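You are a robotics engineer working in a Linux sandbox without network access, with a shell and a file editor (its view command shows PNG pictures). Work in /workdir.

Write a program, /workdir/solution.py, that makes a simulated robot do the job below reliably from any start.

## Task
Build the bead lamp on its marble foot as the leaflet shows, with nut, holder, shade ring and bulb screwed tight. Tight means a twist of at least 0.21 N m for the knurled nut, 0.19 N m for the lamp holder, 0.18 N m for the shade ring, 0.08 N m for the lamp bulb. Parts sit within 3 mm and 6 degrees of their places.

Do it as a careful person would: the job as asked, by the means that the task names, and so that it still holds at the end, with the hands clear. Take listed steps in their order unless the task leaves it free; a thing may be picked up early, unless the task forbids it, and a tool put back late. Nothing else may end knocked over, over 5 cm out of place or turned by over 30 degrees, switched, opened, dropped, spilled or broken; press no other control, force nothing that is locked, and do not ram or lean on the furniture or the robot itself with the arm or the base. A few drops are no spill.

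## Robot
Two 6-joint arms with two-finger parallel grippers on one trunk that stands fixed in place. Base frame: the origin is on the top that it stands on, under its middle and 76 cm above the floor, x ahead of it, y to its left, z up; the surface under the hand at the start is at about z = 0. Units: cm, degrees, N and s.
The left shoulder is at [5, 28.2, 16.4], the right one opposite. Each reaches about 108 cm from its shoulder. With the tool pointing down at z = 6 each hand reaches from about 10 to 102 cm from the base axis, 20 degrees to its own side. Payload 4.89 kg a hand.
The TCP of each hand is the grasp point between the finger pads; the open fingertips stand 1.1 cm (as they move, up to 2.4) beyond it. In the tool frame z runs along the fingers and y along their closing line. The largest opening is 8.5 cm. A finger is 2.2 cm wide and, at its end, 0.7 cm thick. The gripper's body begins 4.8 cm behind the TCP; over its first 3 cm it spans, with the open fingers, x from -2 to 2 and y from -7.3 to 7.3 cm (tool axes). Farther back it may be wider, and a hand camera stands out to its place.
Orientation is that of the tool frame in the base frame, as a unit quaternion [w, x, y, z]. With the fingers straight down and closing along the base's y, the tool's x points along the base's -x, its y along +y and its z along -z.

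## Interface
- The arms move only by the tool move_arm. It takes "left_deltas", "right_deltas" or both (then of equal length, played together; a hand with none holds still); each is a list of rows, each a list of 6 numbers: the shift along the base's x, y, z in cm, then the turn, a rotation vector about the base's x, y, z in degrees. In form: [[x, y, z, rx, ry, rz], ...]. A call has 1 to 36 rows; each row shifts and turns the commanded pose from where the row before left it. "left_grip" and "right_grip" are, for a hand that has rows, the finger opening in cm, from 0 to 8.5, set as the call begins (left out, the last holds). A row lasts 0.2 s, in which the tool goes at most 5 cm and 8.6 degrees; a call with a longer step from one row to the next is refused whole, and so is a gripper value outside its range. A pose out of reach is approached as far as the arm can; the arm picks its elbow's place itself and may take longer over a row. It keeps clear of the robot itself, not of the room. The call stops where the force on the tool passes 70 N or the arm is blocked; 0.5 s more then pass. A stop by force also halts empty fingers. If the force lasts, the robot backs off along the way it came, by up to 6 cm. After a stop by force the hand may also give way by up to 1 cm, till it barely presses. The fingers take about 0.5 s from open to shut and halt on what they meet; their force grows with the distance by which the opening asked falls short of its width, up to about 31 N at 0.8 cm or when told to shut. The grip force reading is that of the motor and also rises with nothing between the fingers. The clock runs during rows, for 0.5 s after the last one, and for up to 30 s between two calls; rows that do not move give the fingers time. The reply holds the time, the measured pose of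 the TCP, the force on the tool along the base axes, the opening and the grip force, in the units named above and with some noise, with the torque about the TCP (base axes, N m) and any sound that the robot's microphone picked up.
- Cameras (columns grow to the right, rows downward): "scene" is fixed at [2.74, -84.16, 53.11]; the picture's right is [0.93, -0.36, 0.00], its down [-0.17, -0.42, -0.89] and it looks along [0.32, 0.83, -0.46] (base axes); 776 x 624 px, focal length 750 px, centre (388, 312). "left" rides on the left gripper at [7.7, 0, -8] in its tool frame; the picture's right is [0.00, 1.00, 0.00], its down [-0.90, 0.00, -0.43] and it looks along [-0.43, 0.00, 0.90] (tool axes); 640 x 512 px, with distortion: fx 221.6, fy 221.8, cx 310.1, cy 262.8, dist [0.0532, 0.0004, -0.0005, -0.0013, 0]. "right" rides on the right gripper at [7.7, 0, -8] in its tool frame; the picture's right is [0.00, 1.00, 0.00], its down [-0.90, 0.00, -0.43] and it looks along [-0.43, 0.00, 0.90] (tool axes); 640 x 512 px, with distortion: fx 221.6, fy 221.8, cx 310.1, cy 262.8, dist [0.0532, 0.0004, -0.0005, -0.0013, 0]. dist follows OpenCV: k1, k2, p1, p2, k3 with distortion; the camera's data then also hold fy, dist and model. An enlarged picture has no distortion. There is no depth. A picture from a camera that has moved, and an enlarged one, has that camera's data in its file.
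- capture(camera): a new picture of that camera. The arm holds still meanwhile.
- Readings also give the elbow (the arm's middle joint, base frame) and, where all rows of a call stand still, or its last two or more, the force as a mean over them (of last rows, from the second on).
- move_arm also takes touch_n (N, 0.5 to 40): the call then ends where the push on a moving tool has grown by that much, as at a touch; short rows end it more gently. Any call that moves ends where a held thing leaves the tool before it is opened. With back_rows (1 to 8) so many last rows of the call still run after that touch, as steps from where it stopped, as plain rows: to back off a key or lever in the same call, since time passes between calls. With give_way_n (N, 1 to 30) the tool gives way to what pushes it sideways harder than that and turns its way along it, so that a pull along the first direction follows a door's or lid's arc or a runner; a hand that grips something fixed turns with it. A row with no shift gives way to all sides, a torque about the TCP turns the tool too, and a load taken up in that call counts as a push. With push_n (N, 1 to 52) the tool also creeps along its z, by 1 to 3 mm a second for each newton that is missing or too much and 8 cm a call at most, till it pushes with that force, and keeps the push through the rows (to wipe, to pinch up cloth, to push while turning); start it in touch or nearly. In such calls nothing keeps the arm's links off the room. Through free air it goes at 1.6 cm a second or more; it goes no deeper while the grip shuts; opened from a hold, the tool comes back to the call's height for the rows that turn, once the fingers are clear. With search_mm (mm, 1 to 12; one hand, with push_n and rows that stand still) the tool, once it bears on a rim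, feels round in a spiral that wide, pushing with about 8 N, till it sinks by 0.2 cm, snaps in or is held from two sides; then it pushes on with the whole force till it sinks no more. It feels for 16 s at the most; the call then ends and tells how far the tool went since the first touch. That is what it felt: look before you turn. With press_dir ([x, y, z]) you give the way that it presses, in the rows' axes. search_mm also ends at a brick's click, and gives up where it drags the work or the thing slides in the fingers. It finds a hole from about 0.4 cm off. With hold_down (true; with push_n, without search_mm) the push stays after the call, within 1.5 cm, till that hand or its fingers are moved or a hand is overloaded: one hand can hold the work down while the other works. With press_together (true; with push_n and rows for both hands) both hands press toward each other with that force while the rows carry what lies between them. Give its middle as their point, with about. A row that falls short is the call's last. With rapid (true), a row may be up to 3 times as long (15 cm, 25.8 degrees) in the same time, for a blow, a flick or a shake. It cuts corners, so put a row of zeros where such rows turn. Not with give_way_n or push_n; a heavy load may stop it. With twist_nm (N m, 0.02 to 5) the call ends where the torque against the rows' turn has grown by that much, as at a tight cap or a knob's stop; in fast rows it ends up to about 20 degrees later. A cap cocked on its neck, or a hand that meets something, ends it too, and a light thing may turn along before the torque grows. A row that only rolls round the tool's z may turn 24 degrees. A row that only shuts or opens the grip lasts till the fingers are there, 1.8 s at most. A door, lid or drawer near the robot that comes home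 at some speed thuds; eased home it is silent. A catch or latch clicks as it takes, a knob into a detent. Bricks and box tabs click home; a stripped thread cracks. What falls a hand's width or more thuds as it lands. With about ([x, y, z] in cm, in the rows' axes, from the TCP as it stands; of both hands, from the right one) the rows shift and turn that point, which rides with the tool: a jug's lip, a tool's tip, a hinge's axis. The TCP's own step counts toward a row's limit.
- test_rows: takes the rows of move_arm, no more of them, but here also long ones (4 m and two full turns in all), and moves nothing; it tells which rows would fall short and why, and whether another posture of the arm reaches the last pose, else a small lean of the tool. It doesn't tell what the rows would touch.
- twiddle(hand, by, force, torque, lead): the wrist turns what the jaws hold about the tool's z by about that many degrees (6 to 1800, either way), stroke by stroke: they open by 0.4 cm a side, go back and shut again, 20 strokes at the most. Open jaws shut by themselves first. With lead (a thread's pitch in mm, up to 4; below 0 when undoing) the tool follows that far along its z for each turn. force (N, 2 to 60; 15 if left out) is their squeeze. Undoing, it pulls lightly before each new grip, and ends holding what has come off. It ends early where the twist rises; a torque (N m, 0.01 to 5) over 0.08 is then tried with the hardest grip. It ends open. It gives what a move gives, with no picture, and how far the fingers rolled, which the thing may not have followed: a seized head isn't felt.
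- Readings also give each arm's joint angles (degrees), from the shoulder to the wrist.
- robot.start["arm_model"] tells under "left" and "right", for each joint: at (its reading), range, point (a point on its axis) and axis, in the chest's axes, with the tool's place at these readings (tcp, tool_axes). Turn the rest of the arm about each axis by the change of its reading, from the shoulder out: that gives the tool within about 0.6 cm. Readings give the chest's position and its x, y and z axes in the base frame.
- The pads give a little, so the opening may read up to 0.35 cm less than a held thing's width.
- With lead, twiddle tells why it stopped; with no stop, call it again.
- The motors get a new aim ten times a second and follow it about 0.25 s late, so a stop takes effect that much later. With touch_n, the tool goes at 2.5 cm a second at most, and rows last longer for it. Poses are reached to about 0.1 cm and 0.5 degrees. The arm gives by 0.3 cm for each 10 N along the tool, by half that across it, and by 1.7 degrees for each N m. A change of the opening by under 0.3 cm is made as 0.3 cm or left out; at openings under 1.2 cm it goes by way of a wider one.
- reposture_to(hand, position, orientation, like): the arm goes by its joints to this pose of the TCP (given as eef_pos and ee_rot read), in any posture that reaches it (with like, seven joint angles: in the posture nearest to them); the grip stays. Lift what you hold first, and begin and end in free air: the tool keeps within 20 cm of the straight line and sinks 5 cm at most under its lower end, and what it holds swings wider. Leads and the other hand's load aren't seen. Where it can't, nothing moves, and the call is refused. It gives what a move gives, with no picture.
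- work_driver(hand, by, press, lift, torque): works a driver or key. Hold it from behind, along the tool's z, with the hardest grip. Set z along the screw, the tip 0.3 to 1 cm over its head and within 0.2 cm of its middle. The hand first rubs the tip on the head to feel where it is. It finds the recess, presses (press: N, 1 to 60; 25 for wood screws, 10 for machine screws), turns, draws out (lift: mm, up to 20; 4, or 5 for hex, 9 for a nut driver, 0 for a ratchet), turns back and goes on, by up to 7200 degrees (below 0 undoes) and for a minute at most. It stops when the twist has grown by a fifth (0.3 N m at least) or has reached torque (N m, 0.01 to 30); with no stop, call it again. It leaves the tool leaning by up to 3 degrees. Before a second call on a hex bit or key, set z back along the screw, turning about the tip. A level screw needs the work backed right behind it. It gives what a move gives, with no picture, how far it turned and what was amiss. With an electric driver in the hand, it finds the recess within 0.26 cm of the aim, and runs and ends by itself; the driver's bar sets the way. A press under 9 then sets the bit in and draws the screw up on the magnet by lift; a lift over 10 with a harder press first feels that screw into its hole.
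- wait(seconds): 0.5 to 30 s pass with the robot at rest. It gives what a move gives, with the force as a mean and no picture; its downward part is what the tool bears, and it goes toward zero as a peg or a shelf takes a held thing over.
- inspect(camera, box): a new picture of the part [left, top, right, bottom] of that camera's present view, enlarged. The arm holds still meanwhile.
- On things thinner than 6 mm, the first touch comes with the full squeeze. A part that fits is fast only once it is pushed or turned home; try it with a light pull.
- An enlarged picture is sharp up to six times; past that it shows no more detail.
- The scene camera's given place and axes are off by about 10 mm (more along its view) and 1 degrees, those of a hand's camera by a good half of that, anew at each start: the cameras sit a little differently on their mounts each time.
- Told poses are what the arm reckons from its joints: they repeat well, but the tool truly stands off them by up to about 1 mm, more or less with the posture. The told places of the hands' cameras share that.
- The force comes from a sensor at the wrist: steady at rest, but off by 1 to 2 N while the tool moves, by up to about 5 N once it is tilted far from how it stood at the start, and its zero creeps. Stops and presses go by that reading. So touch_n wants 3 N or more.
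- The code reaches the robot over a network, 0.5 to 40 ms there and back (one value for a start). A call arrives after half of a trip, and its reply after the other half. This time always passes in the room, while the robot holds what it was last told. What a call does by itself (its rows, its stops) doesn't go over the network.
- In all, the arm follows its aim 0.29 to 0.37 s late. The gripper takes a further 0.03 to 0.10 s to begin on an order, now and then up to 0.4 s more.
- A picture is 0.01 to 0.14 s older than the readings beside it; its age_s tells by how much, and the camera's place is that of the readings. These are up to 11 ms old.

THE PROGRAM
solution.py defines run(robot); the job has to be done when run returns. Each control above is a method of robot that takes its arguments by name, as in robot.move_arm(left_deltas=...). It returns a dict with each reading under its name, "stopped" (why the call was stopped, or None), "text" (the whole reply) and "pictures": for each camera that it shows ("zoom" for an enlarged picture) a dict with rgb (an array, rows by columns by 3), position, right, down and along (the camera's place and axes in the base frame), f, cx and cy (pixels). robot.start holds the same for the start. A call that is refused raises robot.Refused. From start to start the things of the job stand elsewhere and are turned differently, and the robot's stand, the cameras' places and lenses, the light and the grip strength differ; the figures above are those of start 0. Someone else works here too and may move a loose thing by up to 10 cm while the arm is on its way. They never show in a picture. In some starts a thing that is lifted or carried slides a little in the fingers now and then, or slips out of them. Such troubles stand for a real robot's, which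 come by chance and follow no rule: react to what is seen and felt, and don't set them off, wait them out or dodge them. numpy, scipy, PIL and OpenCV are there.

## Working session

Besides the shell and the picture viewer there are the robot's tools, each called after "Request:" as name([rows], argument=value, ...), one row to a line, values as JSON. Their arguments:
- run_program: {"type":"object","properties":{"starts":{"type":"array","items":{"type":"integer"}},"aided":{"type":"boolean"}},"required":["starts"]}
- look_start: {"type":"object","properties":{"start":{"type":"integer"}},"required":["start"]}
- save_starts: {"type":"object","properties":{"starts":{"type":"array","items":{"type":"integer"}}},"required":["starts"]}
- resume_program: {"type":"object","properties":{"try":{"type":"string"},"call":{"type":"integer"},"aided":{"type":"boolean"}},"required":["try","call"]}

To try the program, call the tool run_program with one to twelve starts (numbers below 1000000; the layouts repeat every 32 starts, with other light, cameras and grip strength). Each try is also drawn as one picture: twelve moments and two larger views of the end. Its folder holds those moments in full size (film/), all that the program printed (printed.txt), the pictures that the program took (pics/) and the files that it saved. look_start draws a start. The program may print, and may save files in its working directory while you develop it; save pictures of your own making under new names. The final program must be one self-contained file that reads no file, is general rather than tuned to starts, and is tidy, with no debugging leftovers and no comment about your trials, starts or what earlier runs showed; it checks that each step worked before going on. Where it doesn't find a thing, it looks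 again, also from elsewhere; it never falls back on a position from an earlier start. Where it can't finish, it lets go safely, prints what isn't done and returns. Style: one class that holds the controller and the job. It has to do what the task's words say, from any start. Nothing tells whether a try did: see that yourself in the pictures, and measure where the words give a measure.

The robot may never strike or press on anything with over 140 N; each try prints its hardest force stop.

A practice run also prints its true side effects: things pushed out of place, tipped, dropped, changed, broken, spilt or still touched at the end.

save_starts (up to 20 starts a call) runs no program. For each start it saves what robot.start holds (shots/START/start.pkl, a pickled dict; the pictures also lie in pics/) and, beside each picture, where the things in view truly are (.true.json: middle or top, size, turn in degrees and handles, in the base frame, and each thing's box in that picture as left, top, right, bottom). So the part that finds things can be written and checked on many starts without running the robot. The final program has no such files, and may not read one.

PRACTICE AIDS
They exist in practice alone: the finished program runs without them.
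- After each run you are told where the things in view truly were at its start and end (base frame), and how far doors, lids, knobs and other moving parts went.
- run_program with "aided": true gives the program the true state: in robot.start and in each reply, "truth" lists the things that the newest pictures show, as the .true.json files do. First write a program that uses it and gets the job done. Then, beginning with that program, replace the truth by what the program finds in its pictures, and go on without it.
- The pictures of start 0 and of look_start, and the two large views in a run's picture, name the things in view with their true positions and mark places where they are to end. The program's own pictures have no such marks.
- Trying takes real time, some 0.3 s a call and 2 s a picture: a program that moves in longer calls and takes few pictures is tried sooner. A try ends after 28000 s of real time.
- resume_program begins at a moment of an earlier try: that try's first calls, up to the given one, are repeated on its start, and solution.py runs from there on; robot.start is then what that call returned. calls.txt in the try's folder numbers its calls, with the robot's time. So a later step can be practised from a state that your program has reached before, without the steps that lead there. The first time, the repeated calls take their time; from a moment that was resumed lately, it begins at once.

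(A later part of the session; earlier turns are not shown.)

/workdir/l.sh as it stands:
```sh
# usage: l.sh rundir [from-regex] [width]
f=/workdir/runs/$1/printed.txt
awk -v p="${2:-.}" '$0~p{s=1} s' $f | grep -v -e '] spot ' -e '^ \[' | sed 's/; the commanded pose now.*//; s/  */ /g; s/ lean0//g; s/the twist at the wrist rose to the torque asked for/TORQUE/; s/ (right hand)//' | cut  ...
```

```bash
cd /workdir && for s in 48 33 42; do echo == $s; grep -n -e Setback -e 'not where' -e set_down -e 'False' -e ' act ' runs/021_start$s/printed.txt | awk -F'[][|]' '$2<620 || $2==""' | sed 's/; the commanded pose now.*//; s/  */ /g' | cut -c1-180 | head -24; done
```

```text
== 48
70:[288|482] act move_arm right [30.53, -2.79, 13.09] F [0.5, -0.6, 0.4] Mz -0.01 o 3.49 stopped in row 7 (right hand): touch
82:[324|534] act move_arm left [31.97, 2.53, 3.84] F [-6.1, -1.1, 29.2] Mz -0.08 o 0.0 
87:[334|582] act move_arm right [30.57, -2.93, 14.75] F [1.1, -0.8, 1.7] Mz 0.0 o 2.77 stopped in row 17 (right hand): touch
88:[339|612] act move_arm right [30.57, -2.78, 14.64] F [1.3, -0.7, 3.9] Mz 0.03 o 2.77 
94:[408|951] act twiddle right [30.53, -2.85, 13.77] F [0.7, -1.1, 0.9] Mz -0.02 o 4.18 fingers rolled: 900.0 strokes: 6
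95:[472|1246] act twiddle right [30.54, -2.83, 13.78] F [0.6, -0.6, 0.4] Mz 0.01 o 4.21 fingers rolled: 900.0 strokes: 6
96:[498|1351] act twiddle right [30.55, -2.86, 14.01] F [0.6, -0.1, 0.1] Mz -0.01 o 4.18 fingers rolled: 125.0 strokes: 3 stopped: the twist at the wrist rose to the torque asked f
98:[583|1649] act twiddle right [30.52, -2.87, 13.99] F [0.0, -0.4, 0.4] Mz 0.0 o 4.28 fingers rolled: 19.0 strokes: 2 stopped: the twist at the wrist rose to the torque asked for
== 33
8:[98|224] sight_guide [collar] -> False [32.47 2.73] TRUE d[-0.73 0.73 -0.05] t0
9:[108|237] set_down [] -> None 
11:Setback: the lamp was not where it had been
30:[188|336] act move_arm right [33.16, 2.0, 14.11] F [1.3, 1.0, -0.2] Mz 0.0 o 5.47 stopped in row 3 (right hand): touch
39:[216|372] act move_arm right [36.07, 25.05, 3.4] F [-0.3, 0.2, 0.6] Mz -0.01 o 2.35 stopped in row 12 (right hand): touch
40:[220|376] set_down [] -> None 
43:[244|405] set_down [] -> None 
50:[269|440] act move_arm right [33.1, 1.98, 15.5] F [1.2, 0.3, -0.5] Mz -0.02 o 2.33 stopped in row 9 (right hand): touch
67:[317|512] act move_arm right [33.07, 1.96, 14.69] F [0.3, 0.1, -0.2] Mz -0.01 o 4.32 stopped in row 13 (right hand): touch
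80:[355|575] act move_arm right [33.11, 1.95, 15.38] F [0.8, 0.4, -0.7] Mz -0.01 o 2.28 stopped in row 12 (right hand): touch
85:[366|593] act move_arm right [33.07, 1.95, 15.46] F [1.2, 0.3, 0.9] Mz 0.0 o 2.28 stopped in row 10 (right hand): touch
111:[460|726] act move_arm left [34.57, 7.41, 3.78] F [-4.9, -0.7, 29.8] Mz -0.19 o 0.0 
116:[468|771] act move_arm right [33.11, 2.01, 15.63] F [0.1, 1.1, 0.6] Mz -0.01 o 2.83 stopped in row 9 (right hand): touch
121:[479|832] act move_arm right [33.11, 2.0, 15.62] F [0.7, 1.5, -0.8] Mz -0.02 o 2.83 stopped in row 9 (right hand): touch
123:[488|877] act move_arm right [33.33, 1.95, 15.76] F [0.2, 0.1, 0.1] Mz -0.02 o 2.83 stopped in row 9 (right hand): touch
125:[498|926] act move_arm right [33.12, 2.03, 14.78] F [-0.4, -0.3, 0.1] Mz -0.01 o 2.81 stopped in row 15 (right hand): touch
126:[504|958] act move_arm right [33.14, 2.05, 14.73] F [-1.2, -4.6, 3.8] Mz 0.02 o 2.76 
132:[572|1300] act twiddle right [33.14, 2.04, 13.7] F [0.4, 0.3, 0.2] Mz -0.01 o 4.15 fingers rolled: 900.0 strokes: 6
159:Setback: the hand fell short
161:Setback: the holder has slipped out
162:Setback: the holder is not to be seen
163:Setback: the holder is not to be seen
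164:Setback: the holder is not to be seen
165:Setback: the holder is not to be seen
== 42
66:The red bead is not where it was.
69:The red bead is not where it was.
73:[389|626] act move_arm right [35.6, 17.89, 3.31] F [0.5, -0.3, 1.5] Mz 0.04 o 3.43 stopped in row 12 (right hand): touch
74:[392|628] set_down [] -> None 
76:The red bead is not where it was.
92:[485|749] act move_arm right [29.72, 20.95, 3.3] F [0.0, 0.4, 0.8] Mz 0.02 o 2.86 stopped in row 12 (right hand): touch
93:[488|752] set_down [] -> None 
99:[516|795] act move_arm left [34.13, 9.28, 3.8] F [-8.5, 7.2, 30.4] Mz 0.09 o 0.0 
104:[525|852] act move_arm right [32.7, 3.86, 14.76] F [0.4, 0.5, 0.1] Mz 0.01 o 2.79 stopped in row 15 (right hand): touch
105:[531|881] act move_arm right [32.72, 3.9, 14.66] F [0.7, -0.1, 3.0] Mz 0.06 o 2.79 
111:[597|1217] act twiddle right [32.68, 3.87, 13.72] F [-0.2, 0.4, 0.4] Mz 0.01 o 4.15 fingers rolled: 900.0 strokes: 6
127:The holder is not where it was.
177:Setback: the hand fell short
179:Setback: the ring has slipped out
183:The ring is not where it was.
186:The ring is not where it was.
189:The ring is not where it was.
192:The ring is not where it was.
193:Setback: the ring is not to be seen
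194:Setback: the ring is not to be seen
195:Setback: the ring is not to be seen
196:Setback: the ring is not to be seen
```

```bash
cd /workdir && bash l.sh 021_start33 'red bead: done' | grep -v -e examine -e close_on -e check_hold -e sight_guide| head -48; echo; bash l.sh 021_start42 | sed -n '48,72p' | cut -c1-260
```

```text
red bead: done
[460|726] act move_arm left [34.57, 7.41, 3.78] F [-4.9, -0.7, 29.8] Mz -0.19 o 0.0 
[466|759] lifting_force [] -> 0.00 
[468|771] act move_arm right [33.11, 2.01, 15.63] F [0.1, 1.1, 0.6] Mz -0.01 o 2.83 stopped in row 9: touch
[477|819] lifting_force [] -> 0.10 
[479|832] act move_arm right [33.11, 2.0, 15.62] F [0.7, 1.5, -0.8] Mz -0.02 o 2.83 stopped in row 9: touch
[486|866] lifting_force [] -> -0.40 
[488|877] act move_arm right [33.33, 1.95, 15.76] F [0.2, 0.1, 0.1] Mz -0.02 o 2.83 stopped in row 9: touch
[494|907] lifting_force [] -> -0.60 
[498|926] act move_arm right [33.12, 2.03, 14.78] F [-0.4, -0.3, 0.1] Mz -0.01 o 2.81 stopped in row 15: touch
[504|958] act move_arm right [33.14, 2.05, 14.73] F [-1.2, -4.6, 3.8] Mz 0.02 o 2.76 
[506|969] lifting_force [] -> -3.40 
[507|974] start_thread [-0.60] -> True 12.07
[507|974] enter [nut, [[-0. -1. 0.]
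[572|1300] act twiddle right [33.14, 2.04, 13.7] F [0.4, 0.3, 0.2] Mz -0.01 o 4.15 fingers rolled: 900.0 strokes: 6
[634|1588] act twiddle right [33.1, 1.97, 13.85] F [0.8, -0.5, 0.4] Mz -0.01 o 4.2 fingers rolled: 900.0 strokes: 6
[661|1698] act twiddle right [33.13, 2.02, 14.01] F [0.4, -0.1, 0.1] Mz -0.03 o 4.2 fingers rolled: 149.0 strokes: 3 stopped: TORQUE
-0.03 -0.01 0.07 0.10 0.10 0.09 0.12 0.10 0.11 0.12 0.12 0.14 0.16 0.10 0.14 0.18 0.17 nut: bears a twist of 0.20 N m
[743|2039] act twiddle right [33.1, 2.01, 13.99] F [0.5, 0.0, 0.3] Mz -0.01 o 4.2 fingers rolled: 0.0 strokes: 2 stopped: TORQUE
-0.03 -0.00 0.13 0.14 0.13 0.15 0.15 0.17 0.18 0.16 0.18 0.16 0.16 0.17 0.15 0.16 0.17 nut: bears a twist of 0.20 N m
[828|2367] act twiddle right [33.08, 1.98, 14.01] F [0.4, -0.3, 0.1] Mz -0.02 o 4.27 fingers rolled: 16.0 strokes: 2 stopped: TORQUE
-0.04 -0.02 0.18 0.16 0.16 0.18 0.18 0.17 0.16 0.19 0.20 0.18 0.20 0.21 0.22 0.19 0.21 nut: bears a twist of 0.25 N m
[910|2702] act twiddle right [33.1, 1.96, 13.98] F [0.5, 0.4, 0.5] Mz -0.01 o 4.2 fingers rolled: 0.0 strokes: 2 stopped: TORQUE
-0.01 0.06 0.19 0.22 0.25 0.24 0.23 0.21 0.25 0.25 0.25 0.25 0.22 0.24 0.25 0.27 nut: bears a twist of 0.28 N m
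[979|2931] in_place [nut] -> True TRUE d[ 0.06 -0.04 0. ] t0
nut: done
[1012|2978] act move_arm left [34.49, 7.47, 3.79] F [-2.0, 1.0, 27.7] Mz -0.17 o 0.0 
[1018|2997] lifting_force [] -> 0.40 
[1020|3003] act move_arm right [33.11, 2.0, 17.08] F [0.5, 0.1, 0.3] Mz 0.01 o 2.64 stopped in row 8: touch
[1026|3022] act move_arm right [33.07, 2.02, 17.03] F [3.3, -5.5, 3.6] Mz 0.03 o 2.64 
[1029|3030] lifting_force [] -> -0.90 
[1030|3034] start_thread [0.40] -> False 12.93
Setback: the hand fell short
[1034|3049] act move_arm right [32.97, 2.12, 20.27] F [0.7, -0.2, 0.1] Mz -0.04 o 0.0 stopped in row 3: the held thing left the tool
Setback: the holder has slipped out
Setback: the holder is not to be seen
Setback: the holder is not to be seen
Setback: the holder is not to be seen
Setback: the holder is not to be seen
Stopped: the holder is not to be seen. Not done: holder, dish, ring, bulb, shade, lid.
cpu 248.370301995 

[309|513] examine [<red bead [ 45.44 -47.1 1.52] t54.0 s0.34>, <[ 45.42 -47.16 3.8 ] yaw75>] -> [None, <v>] 
The red bead is not where it was.
[337|578] survey [red bead] -> None ring(22,-9 t0 s0.69) shade(45,-26 t0 s0.54) lid(40,-14 t0 s0.50) dish(30,-27 t2 s0.49) nut(22,34 t21 s0.46) red bead(14,27 t30 s0.59) holder(15,21 t19 s0.49)
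[372|606] examine [<red bead [14.16 27.1 1.51] t29.9 s0.59>, <[14.12 27.09 3.44] yaw-0>] -> [<red bead [14.16 27.15 1.38] t30.2 s0.64>, <v>] TRUE d[-0.04 -0.05 -0.02] t30
[382|616] close_on [<red bead [14.16 27.15 1.38] t30.2 s0.64>, <[14.13 27.15 3.31] yaw15>] -> True right o3.43 <red bead [0.01 0. 1.94] t30.3 s0.64>
[389|626] act move_arm right [35.6, 17.89, 3.31] F [0.5, -0.3, 1.5] Mz 0.04 o 3.43 stopped in row 12: touch
[392|628] set_down [] -> None 
[397|634] examine [<red bead [35.59 17.89 0.85] t0.0 s0.00>, <[35.59 17.89 2.43] yaw-0>] -> [None, <v>] 
The red bead is not where it was.
[406|659] survey [red bead] -> None ring(22,-9 t0 s0.69) shade(45,-26 t0 s0.54) lid(40,-14 t0 s0.50) dish(30,-27 t2 s0.49) nut(22,34 t21 s0.46) bulb(32,-7 t7 s0.60) red bead(37,18 t5 s0.43)
[427|678] examine [<red bead [36.82 18.14 1.02] t5.4 s0.43>, <[36.81 18.15 3.2 ] yaw-45>] -> [<red bead [36.81 18.19 0.85] t0.0 s0.61>, <v>] TRUE d[-0.09 -0.01 -0.05] t0
[437|689] close_on [<red bead [36.81 18.19 0.85] t0.0 s0.61>, <[36.81 18.19 2.43] yaw-75>] -> True right o3.37 <red bead [0.01 0. 1.55] t0.2 s0.61>
[441|696] check_hold [] -> True <red bead [ 0.12 -0.03 1.55] t0.2 s0.53> TRUE d[-0.08 -0.03 0.06] t0
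[441|697] sight_guide [red bead] -> True [32.64 3.86] TRUE d[-0.06 -0.04 -0.05] t0
[445|702] lifting_force [] -> 0.70 
[451|710] enter [red bead, [[-1. 0. 0.]
[456|717] in_place [red bead] -> True TRUE d[-0.03 0.03 0.05] t0
red bead: done
[464|727] examine [<nut [21.83 34.02 1.08] t20.5 s0.46>, <[21.88 34. 3.41] yaw150>] -> [<nut [21.83 33.95 0.99] t19.5 s0.62>, <v>] TRUE d[-0.07 0.05 0.09] t20
[479|741] close_on [<nut [21.83 33.95 0.99] t19.5 s0.62>, <[21.88 33.95 3.32] yaw-0>] -> True right o2.86 <nut [0.06 0. 2.33] t19.9 s0.62>
[485|749] act move_arm right [29.72, 20.95, 3.3] F [0.0, 0.4, 0.8] Mz 0.02 o 2.86 stopped in row 12: touch
[488|752] set_down [] -> None 
[493|758] examine [<nut [29.66 20.96 0.5 ] t0.0 s0.00>, <[29.66 20.96 2.65] yaw-0>] -> [<nut [29.51 20.89 0.5 ] t0.0 s0.70>, <v>] TRUE d[-0.09 -0.01 0. ] t0
[503|768] close_on [<nut [29.51 20.89 0.5 ] t0.0 s0.70>, <[29.51 20.89 2.65] yaw-0>] -> True right o2.86 <nut [-0.01 0. 2.15] t0.1 s0.70>
[508|775] check_hold [] -> True <nut [-0.05 -0.04 2.15] t0.1 s0.74> TRUE d[0.04 0.01 0.01] t0
```

```bash
cd /workdir && bash l.sh 021_start42 'red bead: done' | grep -v -e check_hold -e sight_guide | head -62; ls runs/021_start42
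```

```text
red bead: done
[464|727] examine [<nut [21.83 34.02 1.08] t20.5 s0.46>, <[21.88 34. 3.41] yaw150>] -> [<nut [21.83 33.95 0.99] t19.5 s0.62>, <v>] TRUE d[-0.07 0.05 0.09] t20
[479|741] close_on [<nut [21.83 33.95 0.99] t19.5 s0.62>, <[21.88 33.95 3.32] yaw-0>] -> True right o2.86 <nut [0.06 0. 2.33] t19.9 s0.62>
[485|749] act move_arm right [29.72, 20.95, 3.3] F [0.0, 0.4, 0.8] Mz 0.02 o 2.86 stopped in row 12: touch
[488|752] set_down [] -> None 
[493|758] examine [<nut [29.66 20.96 0.5 ] t0.0 s0.00>, <[29.66 20.96 2.65] yaw-0>] -> [<nut [29.51 20.89 0.5 ] t0.0 s0.70>, <v>] TRUE d[-0.09 -0.01 0. ] t0
[503|768] close_on [<nut [29.51 20.89 0.5 ] t0.0 s0.70>, <[29.51 20.89 2.65] yaw-0>] -> True right o2.86 <nut [-0.01 0. 2.15] t0.1 s0.70>
[516|795] act move_arm left [34.13, 9.28, 3.8] F [-8.5, 7.2, 30.4] Mz 0.09 o 0.0 
[521|831] lifting_force [] -> 0.00 
[525|852] act move_arm right [32.7, 3.86, 14.76] F [0.4, 0.5, 0.1] Mz 0.01 o 2.79 stopped in row 15: touch
[531|881] act move_arm right [32.72, 3.9, 14.66] F [0.7, -0.1, 3.0] Mz 0.06 o 2.79 
[533|894] lifting_force [] -> -3.40 
[534|899] start_thread [0.00] -> True 12.02
[534|899] enter [nut, [[-0. -1. 0.]
[597|1217] act twiddle right [32.68, 3.87, 13.72] F [-0.2, 0.4, 0.4] Mz 0.01 o 4.15 fingers rolled: 900.0 strokes: 6
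[659|1469] act twiddle right [32.64, 3.84, 13.81] F [0.0, 0.8, 0.8] Mz 0.0 o 4.15 fingers rolled: 900.0 strokes: 6
[684|1562] act twiddle right [32.67, 3.89, 13.9] F [0.1, 0.7, 0.8] Mz 0.0 o 4.15 fingers rolled: 130.0 strokes: 3 stopped: TORQUE
0.01 0.02 0.13 0.12 0.13 0.14 0.14 0.15 0.16 0.13 0.18 0.15 0.17 0.19 0.15 0.14 0.20 nut: bears a twist of 0.20 N m
[765|1852] act twiddle right [32.64, 3.92, 13.99] F [0.2, 0.3, 0.2] Mz 0.0 o 4.25 fingers rolled: 0.0 strokes: 2 stopped: TORQUE
0.00 0.01 0.17 0.18 0.17 0.19 0.19 0.18 0.18 0.21 0.18 0.22 0.22 0.20 0.22 0.23 0.21 nut: bears a twist of 0.21 N m
[846|2118] act twiddle right [32.67, 3.87, 14.0] F [0.6, 0.7, 0.7] Mz 0.0 o 4.28 fingers rolled: 0.0 strokes: 2 stopped: TORQUE
0.00 0.01 0.21 0.21 0.22 0.21 0.21 0.23 0.23 0.23 0.26 0.28 nut: bears a twist of 0.28 N m
[899|2296] in_place [nut] -> True TRUE d[-0.06 -0.05 0. ] t0
nut: done
[929|2363] survey [holder] -> None ring(22,-9 t0 s0.69) shade(45,-26 t0 s0.54) lid(40,-14 t0 s0.50) dish(30,-27 t2 s0.49) holder(15,21 t19 s0.50) bulb(32,-7 t9 s0.36)
[956|2393] examine [<holder [14.61 20.65 2.12] t18.5 s0.50>, <[14.34 20.6 4.78] yaw15>] -> [<holder [14.62 20.68 2.07] t17.3 s0.56>, <v>] TRUE d[-0.08 -0.02 -0.03] t17
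[965|2405] close_on [<holder [14.62 20.68 2.07] t17.3 s0.56>, <[14.36 20.64 4.72] yaw15>] -> True right o2.72 <holder [-0.27 0. 2.7 ] t17.5 s0.56>
[974|2419] set_down [] -> None 
[979|2427] examine [<holder [35.66 17.87 1.6 ] t0.0 s0.00>, <[35.66 17.87 4.11] yaw-0>] -> [None, <v>] 
The holder is not where it was.
[988|2445] survey [holder] -> None ring(22,-9 t0 s0.69) shade(45,-26 t0 s0.54) lid(40,-14 t0 s0.50) dish(30,-27 t2 s0.49) bulb(32,-7 t9 s0.36) holder(36,17 t1 s0.50)
[1000|2460] examine [<holder [36.12 17.42 1.76] t1.5 s0.50>, <[36.1 17.4 4.29] yaw30>] -> [<holder [36.15 17.46 1.6 ] t0.0 s0.56>, <v>] TRUE d[-0.05 -0.04 0. ] t0
[1010|2473] close_on [<holder [36.15 17.46 1.6 ] t0.0 s0.56>, <[36.15 17.46 4.11] yaw30>] -> True right o2.69 <holder [0.04 0. 2.51] t0.1 s0.56>
[1022|2502] act move_arm left [34.03, 9.24, 3.8] F [-6.7, 4.8, 30.0] Mz 0.05 o 0.0 
[1028|2528] lifting_force [] -> 0.40 
[1030|2537] act move_arm right [32.72, 3.83, 17.05] F [0.8, 1.4, 0.2] Mz 0.01 o 2.69 stopped in row 8: touch
[1036|2560] act move_arm right [32.7, 3.85, 16.96] F [0.3, -0.4, 3.6] Mz 0.06 o 2.69 
[1038|2570] lifting_force [] -> -2.50 
[1039|2574] start_thread [0.40] -> True 12.85
[1039|2574] enter [holder, [[-0. -1. 0.]
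[1108|2796] act twiddle right [32.7, 3.88, 16.46] F [0.1, 0.2, 0.5] Mz 0.0 o 4.05 fingers rolled: 846.0 strokes: 7 stopped: TORQUE
-0.01 0.00 0.25 holder: bears a twist of 0.26 N m
[1126|2848] in_place [holder] -> True TRUE d[-0.06 -0.07 0. ] t0
holder: done
[1137|2862] examine [<dish [ 29.86 -26.93 1.48] t2.4 s0.49>, <[ 32.68 -24.1 3.8 ] yaw-45>] -> [<dish [ 29.87 -26.97 1.4 ] t0.0 s0.65>, <v>] TRUE d[-0.03 0.03 0. ] t0
[1146|2874] close_on [<dish [ 29.87 -26.97 1.4 ] t0.0 s0.65>, <[ 32.7 -24.15 3.69] yaw-45>] -> True right o0.41 <dish [ 0.02 -4.02 2.31] t0.1 s0.65>
[1157|2890] lifting_force [] -> 0.60 
[1162|2897] enter [dish, [[-1. 0. 0.]
[1166|2902] in_place [dish] -> True TRUE d[-0.09 0.02 -0. ] t0
dish: done
[1171|2909] examine [<ring [22.45 -8.8 1.65] t0.3 s0.69>, <[22.45 -8.8 3.69] yaw-0>] -> [<ring [22.47 -8.82 1.6 ] t0.0 s0.73>, <v>] TRUE d[-0.03 -0.02 0. ] t0
[1180|2919] close_on [<ring [22.47 -8.82 1.6 ] t0.0 s0.73>, <[22.47 -8.82 3.63] yaw-0>] -> True right o3.88 <ring [0.03 0. 2.02] t0.1 s0.73>
[1194|2943] act move_arm left [34.14, 9.2, 3.81] F [-6.8, 4.2, 29.9] Mz 0.1 o 0.0 
[1200|2964] lifting_force [] -> 0.20 
[1204|2978] act move_arm right [32.69, 3.82, 17.28] F [1.0, 0.5, 0.1] Mz 0.01 o 3.88 stopped in row 17: touch
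[1209|2998] act move_arm right [32.71, 3.86, 17.2] F [-1.1, 1.9, 3.7] Mz 0.03 o 3.88 
[1212|3005] lifting_force [] -> -1.70 
[1213|3007] start_thread [0.20] -> False 14.38
Setback: the hand fell short
[1217|3021] act move_arm right [32.68, 3.79, 20.72] F [0.3, -0.3, -0.1] Mz 0.01 o 0.0 stopped in row 2: the held thing left the tool
Setback: the ring has slipped out
[1258|3096] survey [ring] -> None shade(45,-26 t0 s0.54) lid(40,-14 t0 s0.50) ring(39,48 t28 s0.35) bulb(37,48 t3 s0.33)
calls.txt
film.png
printed.txt
solution.py
views.pkl
```

```bash
cd /workdir && cat > dev/stats.py <<'E'
import re,sys,glob,collections
S=collections.defaultdict(lambda:collections.defaultdict(list))
for f in sorted(sum([glob.glob(f'/workdir/runs/{p}*/printed.txt') for p in sys.argv[1:]],[])):
    last=None
    for l in open(f):
        m=re.search(r'\] spot .*-> <([a-z ]+) \[.* s([\d.]+)>',l)
        if m: last=(m[1],m[2]); continue
        m=re.search(r'\] (sight_guide|in_place|sits_at) \[([a-z ]+)',l)
        if m and last: S[m[1]][m[2]].append(last[1][1:])
        m=re.search(r'\] check_hold .*<([a-z ]+) \[.* s([\d.]+)>',l)
        if m: S['hold'][m[1]].append(m[2][1:])
        m=re.search(r'\] examine \[<([a-z ]+) .*? s([\d.]+)>.*-> \[<.* s([\d.]+)>',l)
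        if m: S['exam'][m[1]].append(m[3][1:])
for k,v in S.items():
    print(k,'|',' | '.join(n+' '+' '.join(sorted(x)[:3])+'..'+max(x) for n,x in v.items()))
E
python dev/stats.py 021; grep -h 'spot \[<dish' runs/021_start37/printed.txt | sed 's/, <v>.*->/ ->/'; grep -h -m1 '] survey' runs/021_start*/printed.txt | cut -c1-420; sed -n 1,12p runs/021_start48/calls.txt | cut -c1-200; grep -il -e crack -e thud -e click runs/021*/calls.txt runs/021*/printed.txt
```

```text
exam | collar .71 .73 .73...76 | oak bead .59 .66 .68...74 | spacer .62 .64 .73...82 | teal bead .57 .64 .64...66 | red bead .61 .64 .66...72 | nut .62 .66 .68...75 | holder .56 .56 .56...63 | dish .59 .65 .66...66 | ring .73 .75 .78...78 | bulb .83 .85...85 | shade .55 .57 .73...75 | lid .57 .58 .60...60
hold | collar .59 .60 .64...68 | oak bead .62 .62 .62...69 | spacer .62 .64 .65...74 | teal bead .46 .49 .52...53 | red bead .53 .56 .58...59 | nut .71 .74 .74...78 | holder .42 .44 .45...53 | dish .33 .42 .53...55 | ring .63 .64 .66...70 | bulb .58 .64 .69...70 | shade .60 .62 .62...68 | lid .59 .62...62
sight_guide | collar .15 .51 .55...59 | oak bead .63 .69 .71...75 | spacer .62 .64 .65...69 | teal bead .65 .71 .73...74 | red bead .70 .70 .71...74 | nut .67 .68 .69...74 | holder .52 .54 .61...70 | dish .58 .58 .60...60 | ring .49 .49 .51...56 | bulb .49 .49 .49...49 | shade .51 .62 .65...65 | lid .64 .66...66
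in_place | collar .68 .70 .73...76 | oak bead .63 .67 .67...70 | spacer .66 .68 .69...73 | teal bead .61 .63 .65...66 | red bead .66 .72 .74...77 | nut .67 .68 .69...70 | holder .54 .55 .56...56 | dish .56 .58 .61...61 | ring .84 .85...85 | bulb .66 .69...69 | shade .66 .69...69 | lid .55 .56...56
[916|2554] spot [<dish [32.21  0.31 14.3 ] t0.0 s0.00> -> <dish [32.23  0.34 14.3 ] t0.0 s0.61> 
[1248|3465] spot [<dish [32.01 -0.03 14.3 ] t0.0 s0.00> -> <dish [32.46  0.19 14.3 ] t0.0 s0.51> 
[1296|3531] spot [<dish [32.46  0.19 14.3 ] t0.0 s0.00> -> <dish [32.65  0.52 14.3 ] t0.0 s0.62> 
[47|174] survey [] -> None ring(23,-12 t1 s0.78) bulb(32,-9 t2 s0.78) spacer(17,14 t41 s0.74) spacer(20,-1 t30 s0.68) shade(45,-29 t1 s0.66) nut(18,32 t2 s0.65) lid(41,-16 t2 s0.62) collar(39,-7 t2 s0.62) holder(22,23 t1 s0.61) teal bead(22,8 t2 s0.55) dish(30,-29 t3 s0.55) oak bead(31,-18 t1 s0.50)
[46|174] survey [] -> None ring(22,-11 t0 s0.79) spacer(23,15 t14 s0.79) bulb(29,-10 t2 s0.78) shade(35,-34 t0 s0.70) spacer(22,2 t27 s0.66) nut(24,33 t3 s0.64) holder(23,21 t0 s0.62) lid(36,-19 t2 s0.60) collar(37,-10 t1 s0.59) dish(23,-29 t15 s0.57) oak bead(23,-19 t1 s0.55) teal bead(22,9 t2 s0.54) red bead(23,27 t2 s0.53)
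[48|181] survey [] -> None spacer(20,16 t11 s0.72) ring(22,-9 t0 s0.69) spacer(22,3 t22 s0.65) shade(45,-26 t0 s0.54) collar(39,-5 t9 s0.53) lid(40,-14 t0 s0.50) dish(30,-27 t2 s0.49) oak bead(29,-16 t1 s0.47) teal bead(21,10 t9 s0.47) nut(22,34 t21 s0.46)
[48|180] survey [] -> None bulb(27,-13 t2 s0.83) ring(19,-14 t1 s0.82) spacer(22,12 t6 s0.82) nut(24,31 t17 s0.77) shade(34,-40 t9 s0.75) spacer(20,-0 t11 s0.73) holder(22,18 t0 s0.68) lid(33,-22 t2 s0.65) dish(19,-31 t14 s0.65) collar(34,-13 t1 s0.63) red bead(22,24 t1 s0.59) teal bead(21,6 t3 s0.55) oak bead(23,-21 t2 s0.52) bulb stand(29,-43 t6 s0.39)
1 2.8 s move_arm
2 5.3 s move_arm
3 7.2 s reposture_to
4 7.2 s test_rows
5 9.2 s move_arm
6 9.2 s inspect
7 9.2 s test_rows
8 11.9 s move_arm
9 11.9 s inspect
10 12.0 s test_rows
11 14.7 s move_arm
12 14.7 s inspect
```

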